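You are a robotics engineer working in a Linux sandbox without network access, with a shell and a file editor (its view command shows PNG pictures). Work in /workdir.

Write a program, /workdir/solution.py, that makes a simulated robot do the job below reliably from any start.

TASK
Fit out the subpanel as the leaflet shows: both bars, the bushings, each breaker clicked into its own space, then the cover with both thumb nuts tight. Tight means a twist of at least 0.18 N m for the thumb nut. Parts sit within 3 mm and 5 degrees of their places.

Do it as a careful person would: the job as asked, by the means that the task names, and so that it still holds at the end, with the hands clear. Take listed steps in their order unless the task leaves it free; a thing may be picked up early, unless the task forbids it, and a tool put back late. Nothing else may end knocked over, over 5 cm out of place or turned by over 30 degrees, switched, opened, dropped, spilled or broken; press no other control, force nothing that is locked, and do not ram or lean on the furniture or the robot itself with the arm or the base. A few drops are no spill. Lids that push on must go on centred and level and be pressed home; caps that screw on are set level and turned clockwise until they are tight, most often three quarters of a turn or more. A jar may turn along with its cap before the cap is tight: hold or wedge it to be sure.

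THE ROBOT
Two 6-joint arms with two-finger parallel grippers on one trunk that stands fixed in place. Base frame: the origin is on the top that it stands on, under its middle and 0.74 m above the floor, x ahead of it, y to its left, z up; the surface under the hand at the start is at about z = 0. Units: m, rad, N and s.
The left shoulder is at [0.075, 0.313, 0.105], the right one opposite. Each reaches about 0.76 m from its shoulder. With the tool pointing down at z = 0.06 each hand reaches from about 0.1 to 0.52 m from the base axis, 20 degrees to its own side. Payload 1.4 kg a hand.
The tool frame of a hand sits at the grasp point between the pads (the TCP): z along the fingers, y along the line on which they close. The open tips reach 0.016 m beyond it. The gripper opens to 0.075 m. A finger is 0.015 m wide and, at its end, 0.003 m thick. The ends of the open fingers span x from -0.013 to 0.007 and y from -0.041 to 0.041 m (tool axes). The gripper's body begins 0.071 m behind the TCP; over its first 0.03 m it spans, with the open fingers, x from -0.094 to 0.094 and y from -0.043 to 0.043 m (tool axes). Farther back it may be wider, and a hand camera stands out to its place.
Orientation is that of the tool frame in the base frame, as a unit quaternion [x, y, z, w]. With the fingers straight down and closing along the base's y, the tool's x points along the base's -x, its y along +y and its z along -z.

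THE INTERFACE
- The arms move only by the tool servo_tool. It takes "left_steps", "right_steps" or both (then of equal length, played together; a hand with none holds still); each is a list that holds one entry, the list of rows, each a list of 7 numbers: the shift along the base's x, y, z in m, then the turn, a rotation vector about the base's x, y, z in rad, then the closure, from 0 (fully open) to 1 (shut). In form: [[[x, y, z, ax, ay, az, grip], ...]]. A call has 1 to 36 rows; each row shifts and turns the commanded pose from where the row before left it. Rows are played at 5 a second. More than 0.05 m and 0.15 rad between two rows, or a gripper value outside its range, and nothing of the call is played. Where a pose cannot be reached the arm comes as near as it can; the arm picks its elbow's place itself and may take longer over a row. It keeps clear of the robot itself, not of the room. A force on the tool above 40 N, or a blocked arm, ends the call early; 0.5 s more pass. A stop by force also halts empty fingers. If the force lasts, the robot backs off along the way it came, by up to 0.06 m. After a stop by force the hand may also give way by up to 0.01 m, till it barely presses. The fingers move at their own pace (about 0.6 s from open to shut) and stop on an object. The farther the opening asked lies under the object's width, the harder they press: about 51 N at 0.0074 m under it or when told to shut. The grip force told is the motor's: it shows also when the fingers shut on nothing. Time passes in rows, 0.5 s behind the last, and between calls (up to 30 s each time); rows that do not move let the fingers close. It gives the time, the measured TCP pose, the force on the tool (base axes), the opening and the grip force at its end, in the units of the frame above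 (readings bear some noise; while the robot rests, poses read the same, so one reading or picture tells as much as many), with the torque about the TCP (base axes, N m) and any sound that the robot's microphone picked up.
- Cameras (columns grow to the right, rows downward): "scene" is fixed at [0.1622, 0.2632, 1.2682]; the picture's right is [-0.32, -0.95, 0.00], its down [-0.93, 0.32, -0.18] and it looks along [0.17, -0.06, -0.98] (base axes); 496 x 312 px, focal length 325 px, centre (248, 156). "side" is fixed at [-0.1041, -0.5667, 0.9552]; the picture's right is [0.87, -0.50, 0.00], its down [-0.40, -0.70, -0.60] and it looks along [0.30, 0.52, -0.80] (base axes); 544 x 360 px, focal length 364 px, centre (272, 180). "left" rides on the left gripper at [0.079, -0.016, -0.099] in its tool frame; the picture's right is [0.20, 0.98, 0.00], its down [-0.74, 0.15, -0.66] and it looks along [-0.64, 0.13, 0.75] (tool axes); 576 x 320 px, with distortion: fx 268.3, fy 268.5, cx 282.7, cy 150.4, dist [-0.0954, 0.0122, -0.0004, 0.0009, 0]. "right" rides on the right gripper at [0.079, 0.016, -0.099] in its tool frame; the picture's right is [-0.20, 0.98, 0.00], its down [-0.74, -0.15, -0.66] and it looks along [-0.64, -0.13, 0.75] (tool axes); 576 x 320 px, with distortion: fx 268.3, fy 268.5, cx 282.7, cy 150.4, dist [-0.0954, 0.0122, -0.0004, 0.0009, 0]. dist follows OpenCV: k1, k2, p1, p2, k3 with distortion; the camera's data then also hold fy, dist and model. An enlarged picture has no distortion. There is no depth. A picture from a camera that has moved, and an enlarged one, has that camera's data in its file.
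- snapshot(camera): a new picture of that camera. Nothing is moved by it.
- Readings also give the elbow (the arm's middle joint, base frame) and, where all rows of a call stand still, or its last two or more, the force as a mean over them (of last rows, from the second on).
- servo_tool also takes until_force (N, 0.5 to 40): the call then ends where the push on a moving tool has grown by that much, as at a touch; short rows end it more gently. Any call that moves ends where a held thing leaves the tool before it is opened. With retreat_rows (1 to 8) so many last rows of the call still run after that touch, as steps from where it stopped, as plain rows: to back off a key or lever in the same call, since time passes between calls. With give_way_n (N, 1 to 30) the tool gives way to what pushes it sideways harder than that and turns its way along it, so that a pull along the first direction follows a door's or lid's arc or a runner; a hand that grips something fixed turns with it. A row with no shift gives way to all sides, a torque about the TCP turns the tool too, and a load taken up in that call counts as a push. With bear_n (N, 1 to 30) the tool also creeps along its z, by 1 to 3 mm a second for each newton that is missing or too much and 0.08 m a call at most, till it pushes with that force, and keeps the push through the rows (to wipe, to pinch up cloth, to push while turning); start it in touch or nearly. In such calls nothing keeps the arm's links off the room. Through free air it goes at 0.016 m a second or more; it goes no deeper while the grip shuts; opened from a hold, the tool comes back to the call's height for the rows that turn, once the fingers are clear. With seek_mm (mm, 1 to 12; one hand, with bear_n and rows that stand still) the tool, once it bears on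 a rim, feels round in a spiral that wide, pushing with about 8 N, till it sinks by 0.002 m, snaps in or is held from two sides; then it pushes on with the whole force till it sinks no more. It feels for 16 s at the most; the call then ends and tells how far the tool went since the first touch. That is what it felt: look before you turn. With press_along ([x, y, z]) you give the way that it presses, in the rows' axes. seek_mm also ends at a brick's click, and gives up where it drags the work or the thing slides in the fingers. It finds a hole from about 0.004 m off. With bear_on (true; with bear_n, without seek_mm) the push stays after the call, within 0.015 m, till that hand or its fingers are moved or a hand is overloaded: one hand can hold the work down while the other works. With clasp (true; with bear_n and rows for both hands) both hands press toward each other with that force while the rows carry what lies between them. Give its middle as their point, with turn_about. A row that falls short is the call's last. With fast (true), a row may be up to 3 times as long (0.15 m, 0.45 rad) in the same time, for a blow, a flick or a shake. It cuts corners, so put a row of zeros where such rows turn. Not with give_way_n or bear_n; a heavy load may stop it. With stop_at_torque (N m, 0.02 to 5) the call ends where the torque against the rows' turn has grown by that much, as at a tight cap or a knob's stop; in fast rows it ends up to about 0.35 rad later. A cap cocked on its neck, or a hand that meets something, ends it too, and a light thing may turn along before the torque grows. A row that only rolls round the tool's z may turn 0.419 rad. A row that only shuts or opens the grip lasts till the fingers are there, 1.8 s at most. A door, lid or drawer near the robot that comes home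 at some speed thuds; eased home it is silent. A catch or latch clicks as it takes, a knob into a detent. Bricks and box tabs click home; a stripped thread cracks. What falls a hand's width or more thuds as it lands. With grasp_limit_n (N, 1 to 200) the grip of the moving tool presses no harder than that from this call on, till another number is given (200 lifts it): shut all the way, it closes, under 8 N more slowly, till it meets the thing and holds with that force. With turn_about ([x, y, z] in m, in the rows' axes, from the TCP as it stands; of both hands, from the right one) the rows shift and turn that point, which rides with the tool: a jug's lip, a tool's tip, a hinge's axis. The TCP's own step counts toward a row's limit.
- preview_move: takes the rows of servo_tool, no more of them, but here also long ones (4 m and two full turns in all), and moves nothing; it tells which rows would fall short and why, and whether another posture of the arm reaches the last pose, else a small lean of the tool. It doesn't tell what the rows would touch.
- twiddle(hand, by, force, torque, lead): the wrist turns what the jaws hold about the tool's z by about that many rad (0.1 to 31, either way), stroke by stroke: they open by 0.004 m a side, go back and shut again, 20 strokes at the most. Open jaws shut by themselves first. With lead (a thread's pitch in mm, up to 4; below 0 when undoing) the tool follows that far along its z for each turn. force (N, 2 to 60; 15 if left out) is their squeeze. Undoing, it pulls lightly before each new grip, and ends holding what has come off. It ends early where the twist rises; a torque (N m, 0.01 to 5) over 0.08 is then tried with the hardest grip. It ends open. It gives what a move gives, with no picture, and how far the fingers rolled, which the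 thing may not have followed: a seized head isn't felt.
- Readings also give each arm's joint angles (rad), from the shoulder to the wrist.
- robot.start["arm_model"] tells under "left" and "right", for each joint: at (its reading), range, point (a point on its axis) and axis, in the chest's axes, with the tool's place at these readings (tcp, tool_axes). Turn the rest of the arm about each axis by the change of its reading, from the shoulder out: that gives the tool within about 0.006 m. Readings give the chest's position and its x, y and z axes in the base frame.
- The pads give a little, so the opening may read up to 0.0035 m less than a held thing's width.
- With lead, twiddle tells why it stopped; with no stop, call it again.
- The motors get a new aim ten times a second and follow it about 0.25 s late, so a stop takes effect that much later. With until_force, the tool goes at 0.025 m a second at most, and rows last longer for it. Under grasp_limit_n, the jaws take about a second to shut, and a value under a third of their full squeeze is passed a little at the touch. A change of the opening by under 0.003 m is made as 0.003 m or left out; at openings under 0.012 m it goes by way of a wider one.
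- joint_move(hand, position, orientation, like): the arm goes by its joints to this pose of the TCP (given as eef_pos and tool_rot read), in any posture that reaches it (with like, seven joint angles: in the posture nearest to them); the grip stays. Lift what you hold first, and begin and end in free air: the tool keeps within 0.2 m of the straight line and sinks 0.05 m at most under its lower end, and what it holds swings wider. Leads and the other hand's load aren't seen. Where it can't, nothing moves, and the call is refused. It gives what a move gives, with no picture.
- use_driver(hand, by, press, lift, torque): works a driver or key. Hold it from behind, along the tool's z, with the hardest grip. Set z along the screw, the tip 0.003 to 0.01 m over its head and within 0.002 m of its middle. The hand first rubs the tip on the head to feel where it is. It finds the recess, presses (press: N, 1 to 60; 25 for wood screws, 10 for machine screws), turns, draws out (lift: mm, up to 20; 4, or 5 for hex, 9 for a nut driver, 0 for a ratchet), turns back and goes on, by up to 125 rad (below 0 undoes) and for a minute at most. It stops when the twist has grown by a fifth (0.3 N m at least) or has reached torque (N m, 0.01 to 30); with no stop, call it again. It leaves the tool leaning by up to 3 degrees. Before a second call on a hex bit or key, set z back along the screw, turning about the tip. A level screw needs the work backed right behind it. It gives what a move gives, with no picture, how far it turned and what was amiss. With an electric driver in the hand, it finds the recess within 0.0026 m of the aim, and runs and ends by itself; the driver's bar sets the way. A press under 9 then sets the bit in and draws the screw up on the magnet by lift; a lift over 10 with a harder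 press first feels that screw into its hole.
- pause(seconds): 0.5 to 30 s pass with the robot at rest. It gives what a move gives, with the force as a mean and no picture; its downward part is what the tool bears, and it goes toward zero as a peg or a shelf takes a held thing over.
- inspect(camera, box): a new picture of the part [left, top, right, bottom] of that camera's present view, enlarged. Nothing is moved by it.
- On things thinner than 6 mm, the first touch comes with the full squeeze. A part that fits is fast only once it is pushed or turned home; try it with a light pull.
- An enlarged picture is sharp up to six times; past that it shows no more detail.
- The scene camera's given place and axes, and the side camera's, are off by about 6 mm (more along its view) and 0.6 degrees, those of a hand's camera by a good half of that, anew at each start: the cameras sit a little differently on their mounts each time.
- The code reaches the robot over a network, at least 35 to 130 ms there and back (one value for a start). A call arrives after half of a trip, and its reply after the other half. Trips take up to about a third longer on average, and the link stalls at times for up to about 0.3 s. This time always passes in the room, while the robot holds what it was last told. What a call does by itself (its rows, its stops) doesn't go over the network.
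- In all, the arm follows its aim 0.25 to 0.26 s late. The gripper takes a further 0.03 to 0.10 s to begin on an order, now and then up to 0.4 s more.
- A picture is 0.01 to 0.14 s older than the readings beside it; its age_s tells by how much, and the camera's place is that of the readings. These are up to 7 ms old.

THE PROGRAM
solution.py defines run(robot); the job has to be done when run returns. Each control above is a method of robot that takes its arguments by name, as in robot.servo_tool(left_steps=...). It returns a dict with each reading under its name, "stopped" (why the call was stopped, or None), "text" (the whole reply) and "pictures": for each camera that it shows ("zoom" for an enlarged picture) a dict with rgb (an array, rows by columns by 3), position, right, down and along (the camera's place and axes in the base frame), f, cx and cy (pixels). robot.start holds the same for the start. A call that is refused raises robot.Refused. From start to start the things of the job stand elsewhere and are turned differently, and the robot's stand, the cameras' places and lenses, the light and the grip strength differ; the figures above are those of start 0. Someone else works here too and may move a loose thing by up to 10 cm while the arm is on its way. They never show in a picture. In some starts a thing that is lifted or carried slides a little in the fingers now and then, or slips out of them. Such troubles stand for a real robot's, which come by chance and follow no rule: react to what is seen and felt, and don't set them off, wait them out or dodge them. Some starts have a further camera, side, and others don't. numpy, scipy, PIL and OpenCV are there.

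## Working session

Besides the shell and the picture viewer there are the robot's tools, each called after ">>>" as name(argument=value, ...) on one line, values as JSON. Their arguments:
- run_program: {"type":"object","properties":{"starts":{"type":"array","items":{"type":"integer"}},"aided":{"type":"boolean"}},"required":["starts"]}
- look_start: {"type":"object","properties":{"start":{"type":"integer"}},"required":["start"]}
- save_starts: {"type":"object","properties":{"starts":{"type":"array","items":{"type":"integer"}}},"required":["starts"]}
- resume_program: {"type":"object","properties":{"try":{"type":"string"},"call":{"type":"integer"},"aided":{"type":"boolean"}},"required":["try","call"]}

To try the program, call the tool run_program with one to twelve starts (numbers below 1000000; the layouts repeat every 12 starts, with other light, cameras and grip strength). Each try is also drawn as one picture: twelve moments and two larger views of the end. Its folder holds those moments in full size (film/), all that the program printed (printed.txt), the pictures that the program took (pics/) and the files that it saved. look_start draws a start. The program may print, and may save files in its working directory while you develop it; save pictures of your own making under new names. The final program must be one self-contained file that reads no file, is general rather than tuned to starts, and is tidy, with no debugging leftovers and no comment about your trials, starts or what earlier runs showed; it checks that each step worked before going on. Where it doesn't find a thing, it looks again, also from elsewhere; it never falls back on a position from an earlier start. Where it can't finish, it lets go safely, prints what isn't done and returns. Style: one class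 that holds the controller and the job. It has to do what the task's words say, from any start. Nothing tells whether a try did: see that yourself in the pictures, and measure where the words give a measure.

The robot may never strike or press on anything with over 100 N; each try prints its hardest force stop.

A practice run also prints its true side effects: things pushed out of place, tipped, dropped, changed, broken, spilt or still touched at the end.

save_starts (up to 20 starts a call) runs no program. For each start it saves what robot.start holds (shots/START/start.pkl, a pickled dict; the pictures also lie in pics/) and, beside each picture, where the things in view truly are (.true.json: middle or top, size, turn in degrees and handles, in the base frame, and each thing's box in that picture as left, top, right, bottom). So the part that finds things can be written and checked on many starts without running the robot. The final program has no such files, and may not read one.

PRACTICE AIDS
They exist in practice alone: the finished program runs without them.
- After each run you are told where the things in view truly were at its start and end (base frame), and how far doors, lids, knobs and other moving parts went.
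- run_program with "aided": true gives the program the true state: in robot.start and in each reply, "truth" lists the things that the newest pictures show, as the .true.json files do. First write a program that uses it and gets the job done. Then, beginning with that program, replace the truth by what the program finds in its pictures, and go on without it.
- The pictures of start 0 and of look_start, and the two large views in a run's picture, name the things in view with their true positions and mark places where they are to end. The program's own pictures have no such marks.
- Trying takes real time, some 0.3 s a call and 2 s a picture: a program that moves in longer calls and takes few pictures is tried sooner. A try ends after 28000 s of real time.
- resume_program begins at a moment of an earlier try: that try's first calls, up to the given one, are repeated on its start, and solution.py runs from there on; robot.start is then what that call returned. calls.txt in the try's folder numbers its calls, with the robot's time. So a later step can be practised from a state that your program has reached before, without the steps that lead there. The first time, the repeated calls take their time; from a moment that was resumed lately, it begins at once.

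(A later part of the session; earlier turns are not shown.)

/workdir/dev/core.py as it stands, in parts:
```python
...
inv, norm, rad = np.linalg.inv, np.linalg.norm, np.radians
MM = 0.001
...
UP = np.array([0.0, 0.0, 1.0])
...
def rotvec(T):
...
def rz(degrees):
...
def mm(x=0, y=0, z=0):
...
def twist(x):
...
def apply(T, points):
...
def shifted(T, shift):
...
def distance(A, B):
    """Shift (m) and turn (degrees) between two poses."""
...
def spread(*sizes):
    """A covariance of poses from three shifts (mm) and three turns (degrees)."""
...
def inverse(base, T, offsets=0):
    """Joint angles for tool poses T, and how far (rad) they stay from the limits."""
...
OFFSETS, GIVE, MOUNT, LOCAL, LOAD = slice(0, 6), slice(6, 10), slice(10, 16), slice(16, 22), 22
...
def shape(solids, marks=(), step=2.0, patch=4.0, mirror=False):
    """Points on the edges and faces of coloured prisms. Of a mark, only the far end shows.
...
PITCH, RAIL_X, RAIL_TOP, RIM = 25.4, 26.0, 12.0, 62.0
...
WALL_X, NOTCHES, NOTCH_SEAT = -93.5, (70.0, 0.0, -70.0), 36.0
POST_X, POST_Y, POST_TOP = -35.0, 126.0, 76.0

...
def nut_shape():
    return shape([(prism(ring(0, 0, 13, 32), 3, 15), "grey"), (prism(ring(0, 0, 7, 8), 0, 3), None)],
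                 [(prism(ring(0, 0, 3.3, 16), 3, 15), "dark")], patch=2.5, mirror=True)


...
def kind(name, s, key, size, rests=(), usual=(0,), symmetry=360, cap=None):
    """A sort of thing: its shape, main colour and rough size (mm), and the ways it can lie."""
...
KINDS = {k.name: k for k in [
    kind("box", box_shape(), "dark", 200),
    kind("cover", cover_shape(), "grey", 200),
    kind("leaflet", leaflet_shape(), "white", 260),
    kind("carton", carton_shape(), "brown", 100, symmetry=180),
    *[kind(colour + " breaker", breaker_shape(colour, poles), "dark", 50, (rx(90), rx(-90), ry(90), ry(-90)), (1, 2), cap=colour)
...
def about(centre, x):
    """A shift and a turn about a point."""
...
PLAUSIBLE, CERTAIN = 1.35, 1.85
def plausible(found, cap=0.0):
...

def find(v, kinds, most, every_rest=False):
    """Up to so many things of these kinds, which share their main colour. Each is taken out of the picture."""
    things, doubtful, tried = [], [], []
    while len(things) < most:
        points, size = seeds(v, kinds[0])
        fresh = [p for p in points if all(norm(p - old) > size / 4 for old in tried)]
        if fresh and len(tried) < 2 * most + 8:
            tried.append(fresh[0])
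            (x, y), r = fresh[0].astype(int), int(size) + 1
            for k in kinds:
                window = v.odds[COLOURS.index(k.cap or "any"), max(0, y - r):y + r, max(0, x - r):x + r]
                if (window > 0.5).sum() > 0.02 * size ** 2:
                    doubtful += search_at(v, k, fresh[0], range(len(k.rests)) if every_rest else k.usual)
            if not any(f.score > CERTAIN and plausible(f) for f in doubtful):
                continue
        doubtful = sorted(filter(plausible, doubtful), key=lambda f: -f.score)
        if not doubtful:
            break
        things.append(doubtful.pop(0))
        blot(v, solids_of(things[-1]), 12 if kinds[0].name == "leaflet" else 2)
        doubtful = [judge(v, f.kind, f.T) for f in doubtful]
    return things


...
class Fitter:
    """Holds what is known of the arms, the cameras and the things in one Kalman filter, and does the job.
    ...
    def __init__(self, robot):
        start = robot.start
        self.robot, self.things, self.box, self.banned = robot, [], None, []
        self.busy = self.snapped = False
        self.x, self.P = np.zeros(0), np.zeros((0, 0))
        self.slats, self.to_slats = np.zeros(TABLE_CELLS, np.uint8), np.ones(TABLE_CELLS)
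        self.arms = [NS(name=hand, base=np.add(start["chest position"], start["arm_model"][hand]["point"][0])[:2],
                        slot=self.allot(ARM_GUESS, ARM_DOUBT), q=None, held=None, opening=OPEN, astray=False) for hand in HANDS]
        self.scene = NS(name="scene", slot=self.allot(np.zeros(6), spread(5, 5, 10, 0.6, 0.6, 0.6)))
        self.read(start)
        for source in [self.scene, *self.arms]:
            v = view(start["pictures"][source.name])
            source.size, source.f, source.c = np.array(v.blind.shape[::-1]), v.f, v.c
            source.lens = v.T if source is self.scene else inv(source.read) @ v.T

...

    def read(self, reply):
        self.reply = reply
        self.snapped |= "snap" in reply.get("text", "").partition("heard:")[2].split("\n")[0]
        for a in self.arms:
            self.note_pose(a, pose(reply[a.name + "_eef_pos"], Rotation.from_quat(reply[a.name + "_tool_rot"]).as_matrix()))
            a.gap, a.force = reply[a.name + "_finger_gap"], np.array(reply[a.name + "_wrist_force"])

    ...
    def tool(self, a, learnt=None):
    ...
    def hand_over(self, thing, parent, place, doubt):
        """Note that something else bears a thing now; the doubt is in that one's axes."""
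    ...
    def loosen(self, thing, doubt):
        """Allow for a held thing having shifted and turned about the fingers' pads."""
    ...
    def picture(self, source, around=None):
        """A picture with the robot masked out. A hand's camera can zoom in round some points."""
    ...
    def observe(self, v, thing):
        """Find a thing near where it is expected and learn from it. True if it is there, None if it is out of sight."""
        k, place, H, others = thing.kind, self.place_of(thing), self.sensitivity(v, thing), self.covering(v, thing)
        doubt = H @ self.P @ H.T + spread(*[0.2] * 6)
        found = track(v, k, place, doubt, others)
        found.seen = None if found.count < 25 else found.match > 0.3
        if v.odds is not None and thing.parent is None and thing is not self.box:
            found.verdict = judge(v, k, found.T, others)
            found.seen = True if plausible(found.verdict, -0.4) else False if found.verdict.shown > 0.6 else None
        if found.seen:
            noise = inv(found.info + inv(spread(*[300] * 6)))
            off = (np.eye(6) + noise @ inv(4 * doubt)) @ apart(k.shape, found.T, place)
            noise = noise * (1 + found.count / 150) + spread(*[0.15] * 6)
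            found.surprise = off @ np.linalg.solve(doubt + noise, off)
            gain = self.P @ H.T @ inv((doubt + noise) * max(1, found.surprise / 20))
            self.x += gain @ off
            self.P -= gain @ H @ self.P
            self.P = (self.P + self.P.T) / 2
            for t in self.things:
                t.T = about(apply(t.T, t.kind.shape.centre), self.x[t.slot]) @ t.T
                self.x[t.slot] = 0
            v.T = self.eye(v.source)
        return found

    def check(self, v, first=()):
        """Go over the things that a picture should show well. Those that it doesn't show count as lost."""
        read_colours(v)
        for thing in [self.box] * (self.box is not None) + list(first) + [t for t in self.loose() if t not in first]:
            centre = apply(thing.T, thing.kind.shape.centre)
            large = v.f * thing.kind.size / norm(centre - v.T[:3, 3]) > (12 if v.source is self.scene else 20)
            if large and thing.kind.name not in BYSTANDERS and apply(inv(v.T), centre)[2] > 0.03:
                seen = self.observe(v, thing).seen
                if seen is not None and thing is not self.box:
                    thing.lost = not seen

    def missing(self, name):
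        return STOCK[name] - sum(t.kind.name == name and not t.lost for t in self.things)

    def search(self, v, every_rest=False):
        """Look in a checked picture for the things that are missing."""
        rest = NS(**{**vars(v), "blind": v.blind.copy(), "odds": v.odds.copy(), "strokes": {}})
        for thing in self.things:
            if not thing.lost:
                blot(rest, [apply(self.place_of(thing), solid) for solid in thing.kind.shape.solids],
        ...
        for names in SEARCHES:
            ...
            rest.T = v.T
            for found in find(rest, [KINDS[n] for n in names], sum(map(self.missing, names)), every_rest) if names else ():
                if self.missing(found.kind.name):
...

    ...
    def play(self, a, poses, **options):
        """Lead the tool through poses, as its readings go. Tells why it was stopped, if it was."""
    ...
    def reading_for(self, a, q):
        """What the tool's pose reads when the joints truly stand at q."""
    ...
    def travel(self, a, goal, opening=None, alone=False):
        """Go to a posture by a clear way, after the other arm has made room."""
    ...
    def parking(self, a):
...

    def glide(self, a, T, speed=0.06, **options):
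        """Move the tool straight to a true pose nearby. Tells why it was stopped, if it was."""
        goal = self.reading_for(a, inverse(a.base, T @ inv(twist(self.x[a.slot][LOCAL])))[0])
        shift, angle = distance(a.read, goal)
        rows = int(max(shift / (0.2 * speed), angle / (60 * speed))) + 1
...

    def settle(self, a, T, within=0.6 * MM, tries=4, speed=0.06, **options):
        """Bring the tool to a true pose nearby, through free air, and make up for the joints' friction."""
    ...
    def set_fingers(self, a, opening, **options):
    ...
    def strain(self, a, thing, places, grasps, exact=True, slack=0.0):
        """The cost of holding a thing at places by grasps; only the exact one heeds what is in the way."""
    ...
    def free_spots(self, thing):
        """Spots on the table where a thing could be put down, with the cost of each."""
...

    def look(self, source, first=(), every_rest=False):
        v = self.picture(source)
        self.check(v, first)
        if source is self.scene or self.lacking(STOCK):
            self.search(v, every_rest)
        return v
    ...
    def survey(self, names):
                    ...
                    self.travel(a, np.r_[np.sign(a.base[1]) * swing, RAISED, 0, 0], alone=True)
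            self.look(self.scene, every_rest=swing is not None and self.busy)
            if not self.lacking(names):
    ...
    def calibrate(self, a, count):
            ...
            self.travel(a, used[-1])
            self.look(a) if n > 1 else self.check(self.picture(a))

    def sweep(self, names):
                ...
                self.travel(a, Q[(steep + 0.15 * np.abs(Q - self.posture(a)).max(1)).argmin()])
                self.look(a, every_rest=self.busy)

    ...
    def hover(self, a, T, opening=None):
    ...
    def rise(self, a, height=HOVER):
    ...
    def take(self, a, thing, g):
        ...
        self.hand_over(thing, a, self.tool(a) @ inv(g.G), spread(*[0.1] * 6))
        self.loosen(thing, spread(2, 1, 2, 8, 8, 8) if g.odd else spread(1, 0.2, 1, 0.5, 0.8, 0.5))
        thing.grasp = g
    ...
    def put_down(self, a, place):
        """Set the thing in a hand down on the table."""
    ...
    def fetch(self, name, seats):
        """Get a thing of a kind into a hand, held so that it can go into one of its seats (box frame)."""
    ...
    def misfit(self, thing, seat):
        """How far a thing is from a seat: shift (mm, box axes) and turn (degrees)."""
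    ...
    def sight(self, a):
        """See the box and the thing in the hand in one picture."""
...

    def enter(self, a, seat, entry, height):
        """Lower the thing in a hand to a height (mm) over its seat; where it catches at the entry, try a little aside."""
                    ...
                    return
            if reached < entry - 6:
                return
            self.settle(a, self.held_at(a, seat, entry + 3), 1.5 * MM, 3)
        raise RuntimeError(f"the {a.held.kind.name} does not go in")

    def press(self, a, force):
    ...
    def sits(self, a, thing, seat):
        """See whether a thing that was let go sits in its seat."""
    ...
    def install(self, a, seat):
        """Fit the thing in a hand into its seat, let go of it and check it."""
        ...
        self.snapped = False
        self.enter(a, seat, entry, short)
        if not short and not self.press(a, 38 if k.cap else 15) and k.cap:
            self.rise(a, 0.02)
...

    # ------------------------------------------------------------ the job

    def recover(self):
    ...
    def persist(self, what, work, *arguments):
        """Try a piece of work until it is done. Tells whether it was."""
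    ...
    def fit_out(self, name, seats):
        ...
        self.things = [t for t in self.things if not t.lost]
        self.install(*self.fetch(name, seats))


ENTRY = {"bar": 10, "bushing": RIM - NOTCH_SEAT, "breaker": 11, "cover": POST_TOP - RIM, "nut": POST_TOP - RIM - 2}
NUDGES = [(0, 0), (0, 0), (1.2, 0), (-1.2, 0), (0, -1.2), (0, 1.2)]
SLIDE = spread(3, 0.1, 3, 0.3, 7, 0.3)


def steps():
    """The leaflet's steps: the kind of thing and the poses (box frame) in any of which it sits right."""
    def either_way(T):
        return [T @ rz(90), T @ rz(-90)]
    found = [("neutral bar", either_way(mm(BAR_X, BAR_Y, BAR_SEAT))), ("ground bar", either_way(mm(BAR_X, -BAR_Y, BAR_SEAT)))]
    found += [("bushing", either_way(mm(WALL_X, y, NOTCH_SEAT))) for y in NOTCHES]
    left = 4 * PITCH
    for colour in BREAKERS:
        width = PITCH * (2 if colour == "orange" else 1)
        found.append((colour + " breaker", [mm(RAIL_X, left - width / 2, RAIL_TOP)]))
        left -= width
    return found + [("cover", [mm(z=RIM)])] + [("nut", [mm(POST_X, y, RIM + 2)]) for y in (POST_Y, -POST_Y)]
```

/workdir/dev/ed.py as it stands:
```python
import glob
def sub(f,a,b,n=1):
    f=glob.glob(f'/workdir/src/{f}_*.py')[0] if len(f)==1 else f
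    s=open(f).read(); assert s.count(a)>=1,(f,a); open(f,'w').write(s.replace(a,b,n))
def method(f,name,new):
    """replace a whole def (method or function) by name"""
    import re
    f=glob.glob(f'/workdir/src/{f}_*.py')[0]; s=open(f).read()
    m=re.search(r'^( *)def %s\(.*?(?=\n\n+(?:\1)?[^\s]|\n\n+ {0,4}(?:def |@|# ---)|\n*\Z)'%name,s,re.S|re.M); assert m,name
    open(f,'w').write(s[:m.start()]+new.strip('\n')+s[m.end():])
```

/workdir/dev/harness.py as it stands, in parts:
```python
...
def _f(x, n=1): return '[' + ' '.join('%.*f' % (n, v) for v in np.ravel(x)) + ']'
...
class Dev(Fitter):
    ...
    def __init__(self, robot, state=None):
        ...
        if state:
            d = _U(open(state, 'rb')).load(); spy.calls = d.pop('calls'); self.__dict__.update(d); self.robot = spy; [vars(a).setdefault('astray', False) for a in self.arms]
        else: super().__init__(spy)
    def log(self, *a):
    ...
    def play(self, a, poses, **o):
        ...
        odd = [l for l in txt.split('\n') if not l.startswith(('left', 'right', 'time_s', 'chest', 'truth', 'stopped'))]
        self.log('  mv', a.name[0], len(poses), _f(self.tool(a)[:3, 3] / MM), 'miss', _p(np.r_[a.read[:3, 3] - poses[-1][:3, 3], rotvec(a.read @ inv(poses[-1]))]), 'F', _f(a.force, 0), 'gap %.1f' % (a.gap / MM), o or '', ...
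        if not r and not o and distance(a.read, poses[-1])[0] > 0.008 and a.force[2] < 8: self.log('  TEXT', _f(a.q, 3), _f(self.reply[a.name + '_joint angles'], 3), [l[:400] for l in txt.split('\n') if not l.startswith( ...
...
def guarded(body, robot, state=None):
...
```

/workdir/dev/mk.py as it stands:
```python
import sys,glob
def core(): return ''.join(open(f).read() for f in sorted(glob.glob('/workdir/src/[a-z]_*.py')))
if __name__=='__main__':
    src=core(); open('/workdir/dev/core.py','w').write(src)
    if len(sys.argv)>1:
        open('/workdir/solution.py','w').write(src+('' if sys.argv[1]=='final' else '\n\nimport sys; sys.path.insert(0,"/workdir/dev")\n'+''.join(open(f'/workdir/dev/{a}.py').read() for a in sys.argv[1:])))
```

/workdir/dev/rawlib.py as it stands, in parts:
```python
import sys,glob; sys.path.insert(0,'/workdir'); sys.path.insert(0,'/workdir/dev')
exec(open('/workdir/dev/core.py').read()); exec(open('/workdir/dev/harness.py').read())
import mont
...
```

```bash
cd /workdir; cat runs/024_start13/log.txt | grep -v PIC | cut -c1-900; tail -5 runs/023_start13/calls.txt | cut -c1-500
```

```text
 124   372 {'stopped': None, 'time_s': 371.7, 'left_eef_pos': [0.2595, 0.276, 0.0929], 'left_tool_rot': [0.314, 0.949, -0.001, 0.008], 'left_wrist_force': [0.9, 0.6, 0.3], 'left_mean force': [0.29, 0.31, 0.78], 'left_ft_torque': [-0.03, 0.02, 0.0], 'left_finger_gap': 0.0382, 'left_grip_force': 0.1, 'left_joint angles': [0.208, -0.127, 0.0, 2.07, 1.183, 1.567, -0.431], 'left_elbow': [0.0469, 0.3031, 0.367], 'chest position': [-0.0001, 0.0, 0.1048], 'chest axes': [[1.0, 0.0, 0.0], [0.0, 1.0, 0.0], [0.0, 0.0, 1.0]], 'fingers rolled': 8.482, 'strokes': 7}
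 125   389 TW [-1.6 -0.1 -0.4][0.1 -0.1 51.5] [0.8 -0.3 0.7] [0.00 0.02 0.05] 0.039 [-0.33 -0.23 2.15 1.21 0.00 1.21] None ['fingers rolled: 3.002', 'strokes: 2']
 126   389 TRUE [([0.26, 0.276, 0.072], -17.0, 0)]
 126   389 == MARK tw real 19 cpu 2 pics 1
 127   390   mv l 1 [258.2 279.8 92.6] miss [1.0 0.6 -0.3][-0.0 0.2 -0.1] F [-2 0 0] gap 24.6   
 128   391 turn [-0.326 -0.236 2.158 1.208 0.008 1.233] [1.4 -1.9 1.6] [0.01 0.13 0.11] 58.1 []
 129   391 TRUE [([0.26, 0.276, 0.072], -18.0, 0)]
 130   392 turn [-0.328 -0.241 2.162 1.209 0.008 1.260] [-0.8 0.6 0.5] [-0.02 -0.25 0.21] 57.7 []
 131   392 TRUE [([0.26, 0.276, 0.072], -20.0, 0)]
 132   393 turn [-0.331 -0.249 2.170 1.207 0.007 1.294] [-1.2 1.5 4.2] [-0.08 -0.10 0.35] 57.9 []
 133   393 TRUE [([0.26, 0.276, 0.072], -22.0, 0)]
 134   394 turn [-0.329 -0.252 2.170 1.213 0.010 1.325] [0.8 -0.9 1.6] [-0.04 -0.14 0.40] 58.1 []
 135   394 TRUE [([0.26, 0.276, 0.072], -23.0, 0)]
 136   395 turn [-0.330 -0.263 2.179 1.211 0.011 1.364] [-1.2 -2.0 3.4] [-0.07 -0.17 0.40] 58.5 []
 137   395 TRUE [([0.26, 0.276, 0.072], -24.0, 0)]
 138   396 turn [-0.331 -0.266 2.181 1.217 0.011 1.408] [-1.0 -1.0 1.4] [-0.02 -0.33 0.33] 58.0 []
 139   396 TRUE [([0.26, 0.276, 0.072], -25.0, 0)]
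 140   397 turn [-0.333 -0.279 2.190 1.218 0.010 1.456] [0.1 0.3 0.3] [-0.01 -0.05 0.35] 58.5 []
 141   397 TRUE [([0.26, 0.276, 0.072], -25.0, 0)]
 142   398 turn [-0.332 -0.279 2.189 1.226 0.011 1.495] [0.3 0.3 1.8] [-0.01 0.01 0.31] 57.8 []
 143   398 TRUE [([0.26, 0.276, 0.072], -25.0, 0)]
 144   399 turn [-0.330 -0.294 2.203 1.222 0.008 1.552] [-1.5 0.1 0.2] [-0.01 -0.03 0.16] 58.6 []
 145   399 TRUE [([0.26, 0.276, 0.072], -25.0, 0)]
 146   400 turn [-0.329 -0.296 2.203 1.229 0.009 1.594] [-0.9 -0.7 0.3] [0.00 -0.15 0.19] 57.6 []
 147   400 TRUE [([0.26, 0.276, 0.072], -25.0, 0)]
 148   401 turn [-0.329 -0.306 2.210 1.229 0.009 1.633] [-2.1 -0.8 -0.4] [-0.08 -0.30 0.13] 58.0 []
 149   401 TRUE [([0.26, 0.276, 0.072], -25.0, 0)]
 150   402 turn [-0.329 -0.311 2.213 1.230 0.010 1.659] [-0.9 -0.4 -0.2] [0.02 -0.10 0.28] 57.7 []
 151   402 TRUE [([0.26, 0.276, 0.072], -25.0, 0)]
 152   403 turn [-0.328 -0.311 2.213 1.235 0.009 1.680] [-0.5 -1.6 1.2] [-0.06 -0.04 0.44] 57.7 []
 153   403 TRUE [([0.26, 0.276, 0.072], -26.0, 0)]
 154   404 turn [-0.326 -0.321 2.220 1.235 0.012 1.721] [-1.5 0.3 1.2] [-0.16 -0.29 0.40] 58.1 []
 155   404 TRUE [([0.26, 0.276, 0.072], -27.0, 0)]
 155   404 == MARK end real 49 cpu 2 pics 15
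120 261.4 s inspect
121 300.9 s twiddle
122 301.0 s inspect
123 371.7 s twiddle
124 371.8 s inspect
```

```bash
cd /workdir/dev; cat > x7.py <<'E'
def txt(F): return [l[:400] for l in F.reply['text'].split('\n') if not l.startswith(('left_', 'right_', 'time_s', 'chest', 'truth','left joints'))]
def tru(F,a):
    F.picture(a); return [(t['centre'],t['yaw'],t['tilt']) for t in F.robot.truth if 'nut' in t['name']][:1]
def body(F):
    a=F.arms[0]; seat=steps()[13][1][0]; nut=a.held
    F.set_fingers(a,0.036); F.hand_over(nut,F.box,F.box.T@seat,spread(*[1]*6))
    def at(deg): return F.box.T@seat@rz(deg)@nut.grasp.G
    yaw=min(range(0,360,2),key=lambda d:distance(at(d),F.tool(a))[1])+60
    F.glide(a,shifted(at(yaw),0.008*UP),0.15); F.look(a); F.settle(a,at(yaw),1*MM)
    for i in range(3):
        F.play(a,[a.read@rz(1.2),a.read@rz(2.4)]); F.log('free',_f(a.force),_f(F.reply['left_ft_torque'],2))
    F.settle(a,at(yaw-8),1*MM)
    F.set_fingers(a,0.0); F.log('shut',_f(a.force),_f(F.reply['left_ft_torque'],2))
    for i in range(14):
        F.read(F.robot.servo_tool(left_steps=[[[0,0,0,0,0,-0.05,1.0]]])); F.log('turn',_f(a.q,3),_f(a.force),_f(F.reply['left_ft_torque'],2),F.reply['left_grip_force'],txt(F),tru(F,a))
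def run(robot): guarded(body,robot,'/workdir/runs/024_start13/state_155.pkl')
E
python3 mk.py harness x7
```

```text
(no output)
```

>>> resume_program(try="024_start13", call=155, aided=true)

```text
start 13: the program ran to its end; ended at 427 s after 38 calls; force stops 0; side effects: sub nut0 is still touched; picture: runs/025_start13/film.png
truly, at the start (base frame, m): neutral bar middle [0.44, 0.288, 0.008], turned -57.0 degrees; ground bar middle [0.613, 0.47, 0.008], turned 139.0 degrees; cable bushing middle [0.473, 0.183, 0.013], turned 142.0 degrees; cable bushing middle [0.522, -0.051, 0.013], turned 61.0 degrees; cable bushing middle [0.425, 0.155, 0.013], turned -93.0 degrees; subpanel cover middle [0.29, 0.522, 0.019], turned 163.0 degrees; orange double breaker middle [0.315, -0.186, 0.025], turned -23.0 degrees; yellow breaker middle [0.236, -0.352, 0.012], turned -157.0 degrees; white breaker middle [0.44, -0.26, 0.012], turned 21.0 degrees; blue breaker middle [0.131, 0.015, 0.012], turned 39.0 degrees; yellow breaker middle [0.337, -0.294, 0.012], turned 96.0 degrees; yellow breaker middle [0.145, -0.108, 0.012], turned -101.0 degrees; white breaker middle [0.472, 0.064, 0.012], turned 53.0 degrees; thumb nut middle [0.339, -0.101, 0.008], turned 121.0 degrees; thumb nut middle [0.467, -0.026, 0.008], turned 122.0 degrees; cable staple carton middle [0.67, -0.35, 0.035], turned -99.0 degrees
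truly, at the end (base frame, m): neutral bar middle [0.44, 0.288, 0.008], turned -57.0 degrees; ground bar middle [0.613, 0.47, 0.008], turned 139.0 degrees; cable bushing middle [0.473, 0.183, 0.013], turned 142.0 degrees; cable bushing middle [0.522, -0.051, 0.013], turned 61.0 degrees; cable bushing middle [0.425, 0.155, 0.013], turned -93.0 degrees; subpanel cover middle [0.295, 0.15, 0.073], turned -90.0 degrees; orange double breaker middle [0.315, -0.186, 0.025], turned -23.0 degrees; yellow breaker middle [0.236, -0.352, 0.012], turned -157.0 degrees; white breaker middle [0.44, -0.26, 0.012], turned 21.0 degrees; blue breaker middle [0.131, 0.015, 0.012], turned 39.0 degrees; yellow breaker middle [0.337, -0.294, 0.012], turned 96.0 degrees; yellow breaker middle [0.145, -0.108, 0.012], turned -101.0 degrees; white breaker middle [0.472, 0.064, 0.012], turned 53.0 degrees; thumb nut middle [0.26, 0.276, 0.072], turned -36.0 degrees; thumb nut middle [0.467, -0.026, 0.008], turned 122.0 degrees; leaflet middle [0.661, 0.133, 0.133], turned -87.0 degrees
```

```bash
cd /workdir; cat runs/025_start13/log.txt | grep -v "PIC\|obs" | cut -c1-250; cd runs/025_start13; ls ov | head -3
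```

```text
 156   405   mv l 1 [259.5 279.5 92.2] miss [3.3 -1.1 -0.0][-0.1 -0.1 -2.7] F [-0 -0 0] gap 36.1   
 157   407   mv l 7 [256.8 281.3 92.1] miss [0.2 -0.4 0.1][-0.0 0.0 -1.0] F [-1 0 -1] gap 36.1   
 159   408   mv l 1 [256.8 281.9 84.7] miss [0.2 0.1 0.7][0.1 -0.0 -0.1] F [-1 -0 1] gap 36.1   
 160   409   mv l 2 [257.3 281.7 84.1] miss [0.5 -0.2 -0.6][-0.1 -0.1 1.0] F [-2 -1 -1] gap 36.1   
 160   409 free [-1.5 -0.6 -1.0] [0.01 0.00 -0.02]
 161   410   mv l 2 [257.3 282.6 83.3] miss [0.0 0.9 -0.8][-0.1 0.2 -0.3] F [2 0 -1] gap 36.1   
 161   410 free [1.6 0.5 -0.8] [0.00 0.00 0.04]
 162   411   mv l 2 [257.3 282.1 83.5] miss [0.0 -0.4 0.2][-0.0 -0.3 0.2] F [1 1 0] gap 36.1   
 162   411 free [1.1 0.7 0.2] [-0.01 -0.03 0.01]
 163   412   mv l 1 [256.9 280.5 84.3] miss [0.3 -1.2 0.2][0.1 -0.3 0.1] F [2 0 0] gap 36.1   
 164   413   mv l 1 [257.3 282.1 84.2] miss [0.7 0.4 0.1][0.1 -0.1 -0.2] F [1 -1 1] gap 36.1   
 165   414   mv l 1 [257.2 282.3 84.2] miss [-0.1 0.2 0.0][0.0 0.0 -0.3] F [2 -0 1] gap 24.8   
 165   414 shut [2.0 -0.3 1.4] [0.00 0.27 0.01]
 167   415 turn [-0.300 -0.188 2.157 1.156 -0.010 0.916] [0.8 -0.3 0.8] [0.00 0.12 0.34] 58.0 [] [([0.26, 0.276, 0.072], -27.0, 0)]
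 169   416 turn [-0.302 -0.196 2.163 1.157 -0.007 0.954] [0.1 0.1 1.7] [-0.18 0.18 0.40] 57.7 [] [([0.26, 0.276, 0.072], -28.0, 0)]
 171   417 turn [-0.310 -0.197 2.165 1.163 -0.009 1.000] [-0.5 1.6 -0.9] [-0.08 -0.09 0.28] 57.1 [] [([0.26, 0.276, 0.072], -28.0, 0)]
 173   418 turn [-0.315 -0.212 2.176 1.160 -0.006 1.060] [2.6 -1.0 1.0] [-0.07 0.22 0.24] 57.5 [] [([0.26, 0.276, 0.072], -28.0, 0)]
 175   418 turn [-0.321 -0.215 2.179 1.165 -0.005 1.101] [1.2 0.4 1.5] [-0.02 -0.01 0.15] 58.2 [] [([0.26, 0.276, 0.072], -28.0, 0)]
 177   419 turn [-0.323 -0.227 2.187 1.164 -0.001 1.150] [1.9 -0.2 1.0] [-0.05 0.05 0.27] 57.7 [] [([0.26, 0.276, 0.072], -28.0, 0)]
 179   420 turn [-0.323 -0.232 2.191 1.167 0.003 1.187] [0.9 -1.0 3.3] [0.04 0.03 0.25] 58.1 [] [([0.26, 0.276, 0.072], -28.0, 0)]
 181   421 turn [-0.330 -0.242 2.199 1.165 -0.001 1.218] [2.6 0.4 2.8] [-0.12 0.04 0.43] 57.9 [] [([0.26, 0.276, 0.072], -28.0, 0)]
 183   422 turn [-0.328 -0.249 2.203 1.167 0.004 1.260] [0.5 -1.2 1.8] [-0.07 -0.15 0.50] 58.1 [] [([0.26, 0.276, 0.072], -30.0, 0)]
 185   423 turn [-0.329 -0.257 2.208 1.171 0.006 1.306] [0.5 -2.0 3.2] [-0.01 0.02 0.56] 58.1 [] [([0.26, 0.276, 0.072], -32.0, 0)]
 187   424 turn [-0.332 -0.271 2.219 1.169 0.005 1.352] [1.7 -2.2 0.9] [-0.03 0.17 0.64] 57.8 [] [([0.26, 0.276, 0.072], -34.0, 0)]
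 189   425 turn [-0.336 -0.279 2.225 1.173 0.002 1.399] [1.9 -0.1 1.7] [-0.14 0.12 0.59] 58.4 [] [([0.26, 0.276, 0.072], -35.0, 0)]
 191   426 turn [-0.334 -0.286 2.230 1.175 0.005 1.452] [0.6 -1.1 1.9] [-0.06 0.05 0.52] 58.2 [] [([0.26, 0.276, 0.072], -35.0, 0)]
 193   427 turn [-0.334 -0.294 2.235 1.181 0.003 1.509] [1.2 -0.8 0.8] [-0.07 -0.01 0.48] 58.5 [] [([0.26, 0.276, 0.072], -36.0, 0)]
 193   427 == MARK end real 38 cpu 3 pics 15
158.jpg
167.jpg
169.jpg
```

```bash
cd /workdir/dev; cat > /tmp/e.py <<'E'
import sys; sys.path.insert(0,'/workdir/dev')
from ed import *
sub('b','POST_X, POST_Y, POST_TOP = -35.0, 126.0, 76.0','POST_X, POST_Y, POST_TOP, THREAD = -35.0, 126.0, 77.0, 5.5')
sub('b','"dark")], patch=2.5, mirror=True)','"dark")], step=1.2, patch=2.5, mirror=True)')
sub('f','''            gain = self.P @ H.T @ inv((doubt + noise) * max(1, found.surprise / 20))
            self.x += gain @ off
            self.P -= gain @ H @ self.P
            self.P = (self.P + self.P.T) / 2
            for t in self.things:
                t.T = about(apply(t.T, t.kind.shape.centre), self.x[t.slot]) @ t.T
                self.x[t.slot] = 0
''','''            self.learn(H, off, (doubt + noise) * max(1, found.surprise / 20))
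''')
sub('f','''    def read(self, reply):''','''    def learn(self, H, off, doubt):
        """Take in a measurement that is off by so much from what was expected, give or take a covariance."""
        gain = self.P @ H.T @ inv(doubt)
        self.x += gain @ off
        self.P -= gain @ H @ self.P
        self.P = (self.P + self.P.T) / 2
        for t in self.things:
            t.T = about(apply(t.T, t.kind.shape.centre), self.x[t.slot]) @ t.T
            self.x[t.slot] = 0

    def read(self, reply):''')
sub('f','self.robot, self.things, self.box, self.banned = robot, [], None, []','self.robot, self.things, self.box, self.banned, self.refuted = robot, [], None, [], []')
sub('f','''                    thing.lost = not seen
''','''                    thing.lost = not seen
                    if thing.lost and v.source is not self.scene:
                        self.refuted.append((thing.kind, centre))
''')
sub('f','def search(self, v, every_rest=False):','def search(self, v):')
sub('f','''            for found in find(rest, [KINDS[n] for n in names], sum(map(self.missing, names)), every_rest) if names else ():''',
'''            refuted = self.refuted if v.source is self.scene else ()
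            for found in find(rest, [KINDS[n] for n in names], sum(map(self.missing, names)), self.busy, refuted) if names else ():''')
sub('d','def find(v, kinds, most, every_rest=False):','def find(v, kinds, most, every_rest, refuted):')
sub('d','''Each is taken out of the picture."""
''','''Each is taken out of the picture.

    Refuted are pairs of a kind and a point where a closer look has shown that it is not.
    """
    def credible(f):
        return plausible(f) and all(k is not f.kind or norm(point - apply(f.T, k.shape.centre)) > 0.012 for k, point in refuted)
''')
sub('d','f.score > CERTAIN and plausible(f)','f.score > CERTAIN and credible(f)')
sub('d','sorted(filter(plausible, doubtful)','sorted(filter(credible, doubtful)')
sub('h','def look(self, source, first=(), every_rest=False):','def look(self, source, first=()):')
sub('h','self.search(v, every_rest)','self.search(v)')
sub('h','self.look(self.scene, every_rest=swing is not None and self.busy)','self.look(self.scene)')
sub('h','self.look(a, every_rest=self.busy)','self.look(a)')
sub('h','spread(1, 0.2, 1, 0.5, 0.8, 0.5))','spread(1.3, 0.2, 1.6, 0.5, 0.8, 0.5))')
sub('g','''    def glide(self, a, T, speed=0.06, **options):
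        """Move the tool straight to a true pose nearby. Tells why it was stopped, if it was."""
        goal = self.reading_for(a, inverse(a.base, T @ inv(twist(self.x[a.slot][LOCAL])))[0])
''','''    def reading_at(self, a, T):
        return self.reading_for(a, inverse(a.base, T @ inv(twist(self.x[a.slot][LOCAL])))[0])

    def glide(self, a, T, speed=0.06, **options):
        """Move the tool straight to a true pose nearby. Tells why it was stopped, if it was."""
        goal = self.reading_at(a, T)
''')
sub('h','''            if reached < entry - 6:
                return
''','''            if reached < entry - 6:
                return
            if a.held.kind.family in ("bar", "nut") and aside is NUDGES[0]:
                self.feel_height(a, entry - reached)
''')
sub('h','''    def enter(self''','''    def feel_height(self, a, error):
        """Learn from a touch that the thing in a hand is so much (mm) higher than was thought."""
        H = np.zeros((1, len(self.x)))
        H[0, a.held.slot][:3] = self.tool(a)[2, :3]
        self.loosen(a.held, spread(1, 0, 1, 0, 0, 0))
        self.sight(a)
        self.learn(H, np.array([error * MM]), H @ self.P @ H.T + (0.7 * MM) ** 2)

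    def enter(self''')
sub('h','''        self.enter(a, seat, entry, short)
        if not short and not self.press''','''        self.enter(a, seat, entry, short + (k.name == "nut"))
        if not short and k.name != "nut" and not self.press''')
sub('h','''    # ------------------------------------------------------------ the job
''','''    # ------------------------------------------------------------ screwing

    def stroke(self, nut, seat, grasp):
        """The arm that can turn a nut farthest at a time, the nut's pose in mid-stroke and half the stroke (degrees)."""
        places = seat @ rz(np.arange(0, 540, 6))
        costs = np.array([self.strain(a, nut, self.box.T @ places, [grasp])[:, 0] for a in self.arms])
        for half in range(13, 2, -1):
            sums = np.lib.stride_tricks.sliding_window_view(costs, 2 * half + 1, axis=1).sum(2)
            if np.isfinite(sums.min()):
                n, i = np.unravel_index(sums.argmin(), sums.shape)
                return self.arms[n], places[i + half], 6 * half
        raise RuntimeError("there is no room to turn the nut")

    def roll(self, a, centre, grasp, to, step, **options):
        """Turn a grasp about a nut's axis to some angle, in steps (degrees). Tells why it was stopped, if it was."""
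        now = np.degrees(rotvec(inv(self.box.T @ centre) @ self.tool(a) @ inv(grasp.G))[2])
        tools = self.box.T @ centre @ rz(np.linspace(now, to, int(abs(to - now) / step) + 2)[1:]) @ grasp.G
        return self.play(a, [self.reading_at(a, T) for T in tools], **options)

    def screw(self, seat):
        """Run the nut on a post down with a light grip, and tighten it with the hardest one."""
        nut = min((t for t in self.things if t.kind.name == "nut"), key=lambda t: norm(self.misfit(t, seat)[0]))
        grasp = min(nut.kind.grasps, key=lambda g: g.fitting)
        a, centre, half = self.stroke(nut, seat, grasp)
        self.hover(a, self.box.T @ centre @ rz(half) @ grasp.G, grasp.opening)
        self.observe(self.picture(a), self.box)
        T = self.box.T @ centre @ rz(half) @ grasp.G
        self.settle(a, shifted(T, 0.022 * UP), 1.5 * MM, 3)
        self.settle(a, shifted(T, 0.003 * UP), 1.5 * MM, 2, until_force=15)
        turned, firm, hard = 0, 0, False
        while firm < 2 and turned < 10 * 360:
            self.set_fingers(a, 0.0 if hard else grasp.width - 0.004)
            if hard:
                stopped = self.roll(a, centre, grasp, half - 42, 2, stop_at_torque=TIGHT)
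            else:
                stopped = self.roll(a, centre, grasp, -half, 13, stop_at_torque=0.12, fast=True)
            firm = firm + 1 if hard and stopped and "torque" in stopped else 0
            turned += 40 if hard or stopped else 2 * half
            hard = bool(stopped) or turned > 6 * 360 and not hard
            self.set_fingers(a, grasp.opening)
            self.roll(a, centre, grasp, half, 13, fast=True)
        self.hand_over(nut, self.box, self.box.T @ mm(z=1) @ seat, spread(0.5, 0.5, 3, 1, 1, 1))
        self.rise(a)
        if firm < 2 or not self.sits(a, nut, seat):
            raise RuntimeError("the nut is not tight")

    # ------------------------------------------------------------ the job
''')
sub('h','''        self.install(*self.fetch(name, seats))
''','''        self.install(*self.fetch(name, seats))

    def withdraw(self):
        """Put down what the hands still hold, and swing the arms clear."""
        for a in self.arms:
            if a.held:
                spots, _ = self.free_spots(a.held)
                places = [shifted(rz(yaw) @ rest, spot) for rest in a.held.kind.rests for spot in spots for yaw in range(0, 360, 30)]
                held = NS(G=inv(a.held.T), opening=a.held.grasp.opening)
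                self.put_down(a, places[self.strain(a, a.held, places, [held]).argmin()])
        for a in self.arms:
            self.travel(a, self.parking(a), alone=True)

    def work(self):
        tasks = [("finding the things", self.prepare)]
        for name, seats in steps():
            tasks.append((f"fitting the {name}", self.fit_out, name, seats))
            if name == "nut":
                tasks.append(("tightening the nut", self.screw, mm(z=-THREAD) @ seats[0]))
        while tasks and self.persist(*tasks[0]):
            tasks.pop(0)
        self.persist("withdrawing", self.withdraw)
        print("Not done: " + ", ".join(task[0] for task in tasks) if tasks else "The subpanel is fitted out.")
''')
sub('h','"nut": POST_TOP - RIM - 2}','"nut": POST_TOP - RIM - 2 - THREAD}')
sub('h','NUDGES = [(0, 0), (0, 0), (1.2, 0), (-1.2, 0), (0, -1.2), (0, 1.2)]','NUDGES = [[0, 0], [0, 0], [1.2, 0], [-1.2, 0], [0, -1.2], [0, 1.2], [1.7, 1.7], [-1.7, -1.7], [1.7, -1.7], [-1.7, 1.7]]\nTIGHT = 0.27')
sub('h','[("nut", [mm(POST_X, y, RIM + 2)]) for y in (POST_Y, -POST_Y)]','[("nut", [mm(POST_X, y, RIM + 2 + THREAD) @ rz(yaw) for yaw in (0, 90)])\n                                                for y in (POST_Y, -POST_Y)]\n\n\ndef run(robot):\n    Fitter(robot).work()')
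sub('h','[mm(POST_X, y, RIM + 2 + THREAD) @ rz(yaw) for yaw in (0, 90)]','[mm(POST_X, y, RIM + 2 + THREAD) @ rz(yaw) for yaw in range(0, 360, 45)]')
sub('/workdir/dev/harness.py',"[vars(a).setdefault('astray', False) for a in self.arms]","[vars(a).setdefault('astray', False) for a in self.arms]; vars(self).setdefault('refuted', [])")
sub('/workdir/dev/harness.py',"'gap %.1f' % (a.gap / MM), o or ''","'gap %.1f' % (a.gap / MM), 'tz %.2f' % self.reply[a.name + '_ft_torque'][2] if 'stop_at_torque' in o else '', o or ''")
E
python3 /tmp/e.py
cat > x7.py <<'E'
def body(F):
    for name,seats in steps()[13:]:
        if not F.persist(name,F.fit_out,name,seats): return
        if not F.persist('screw',F.screw,mm(z=-THREAD)@seats[0]): return
        F.log([(t['centre'],t['yaw'],t['tilt']) for t in F.robot.truth if 'nut' in t['name']])
    F.persist('withdraw',F.withdraw)
def run(robot): guarded(body,robot,'/workdir/runs/021_start13/state_86.pkl')
E
python3 mk.py harness x7; python3 -c "import core"; grep -n "def install" -A22 core.py
```

```text
1778:    def install(self, a, seat):
1779-        """Fit the thing in a hand into its seat, let go of it and check it."""
1780-        thing, k = a.held, a.held.kind
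1781-        entry, short = ENTRY[k.family], self.held_short(k, thing.grasp) / MM
1782-        self.line_up(a, seat, entry)
1783-        self.snapped = False
1784-        self.enter(a, seat, entry, short + (k.name == "nut"))
1785-        if not short and k.name != "nut" and not self.press(a, 38 if k.cap else 15) and k.cap:
1786-            self.rise(a, 0.02)
1787-            raise RuntimeError(f"the {k.name} did not click in")
1788-        self.hand_over(thing, self.box, self.box.T @ mm(z=short / 2) @ seat, spread(0.7, 0.7, 1.5 + short / 2, 1.5, 1.5, 1))
1789-        self.let_go(a, thing.grasp)
1790-        done = self.sits(a, thing, seat)
1791-        if not done and k.name == "bushing" and norm(self.misfit(thing, seat)[0][:2]) < 3:
1792-            self.push_home(a, thing, seat)
1793-            done = self.sits(a, thing, seat)
1794-        if not done and not k.cap:
1795-            self.hand_over(thing, None, self.place_of(thing), spread(*[2] * 6))
1796-            raise RuntimeError(f"the {k.name} does not sit right")
1797-
1798-    # ------------------------------------------------------------ screwing
1799-
1800-    def stroke(self, nut, seat, grasp):
```

>>> resume_program(try="021_start13", call=86, aided=true)

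```text
start 13: the program ran to its end; ended at 568 s after 235 calls; force stops 0; side effects: none; picture: runs/026_start13/film.png
truly, at the start (base frame, m): neutral bar middle [0.44, 0.288, 0.008], turned -57.0 degrees; ground bar middle [0.613, 0.47, 0.008], turned 139.0 degrees; cable bushing middle [0.473, 0.183, 0.013], turned 142.0 degrees; cable bushing middle [0.522, -0.051, 0.013], turned 61.0 degrees; cable bushing middle [0.425, 0.155, 0.013], turned -93.0 degrees; subpanel cover middle [0.29, 0.522, 0.019], turned 163.0 degrees; orange double breaker middle [0.315, -0.186, 0.025], turned -23.0 degrees; yellow breaker middle [0.236, -0.352, 0.012], turned -157.0 degrees; white breaker middle [0.44, -0.26, 0.012], turned 21.0 degrees; blue breaker middle [0.131, 0.015, 0.012], turned 39.0 degrees; yellow breaker middle [0.337, -0.294, 0.012], turned 96.0 degrees; yellow breaker middle [0.145, -0.108, 0.012], turned -101.0 degrees; white breaker middle [0.472, 0.064, 0.012], turned 53.0 degrees; thumb nut middle [0.339, -0.101, 0.008], turned 121.0 degrees; thumb nut middle [0.467, -0.026, 0.008], turned 122.0 degrees; cable staple carton middle [0.67, -0.35, 0.035], turned -99.0 degrees
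truly, at the end (base frame, m): neutral bar middle [0.44, 0.288, 0.008], turned -57.0 degrees; ground bar middle [0.613, 0.47, 0.008], turned 139.0 degrees; cable bushing middle [0.473, 0.183, 0.013], turned 142.0 degrees; cable bushing middle [0.522, -0.051, 0.013], turned 61.0 degrees; cable bushing middle [0.425, 0.155, 0.013], turned -93.0 degrees; subpanel cover middle [0.295, 0.15, 0.073], turned -90.0 degrees; orange double breaker middle [0.315, -0.186, 0.025], turned -23.0 degrees; yellow breaker middle [0.236, -0.352, 0.012], turned -157.0 degrees; white breaker middle [0.44, -0.26, 0.012], turned 21.0 degrees; blue breaker middle [0.131, 0.015, 0.012], turned 39.0 degrees; yellow breaker middle [0.337, -0.294, 0.012], turned 96.0 degrees; yellow breaker middle [0.145, -0.108, 0.012], turned -101.0 degrees; white breaker middle [0.472, 0.064, 0.012], turned 53.0 degrees; thumb nut middle [0.26, 0.276, 0.072], turned 70.0 degrees; thumb nut middle [0.26, 0.024, 0.072], turned 157.0 degrees
```

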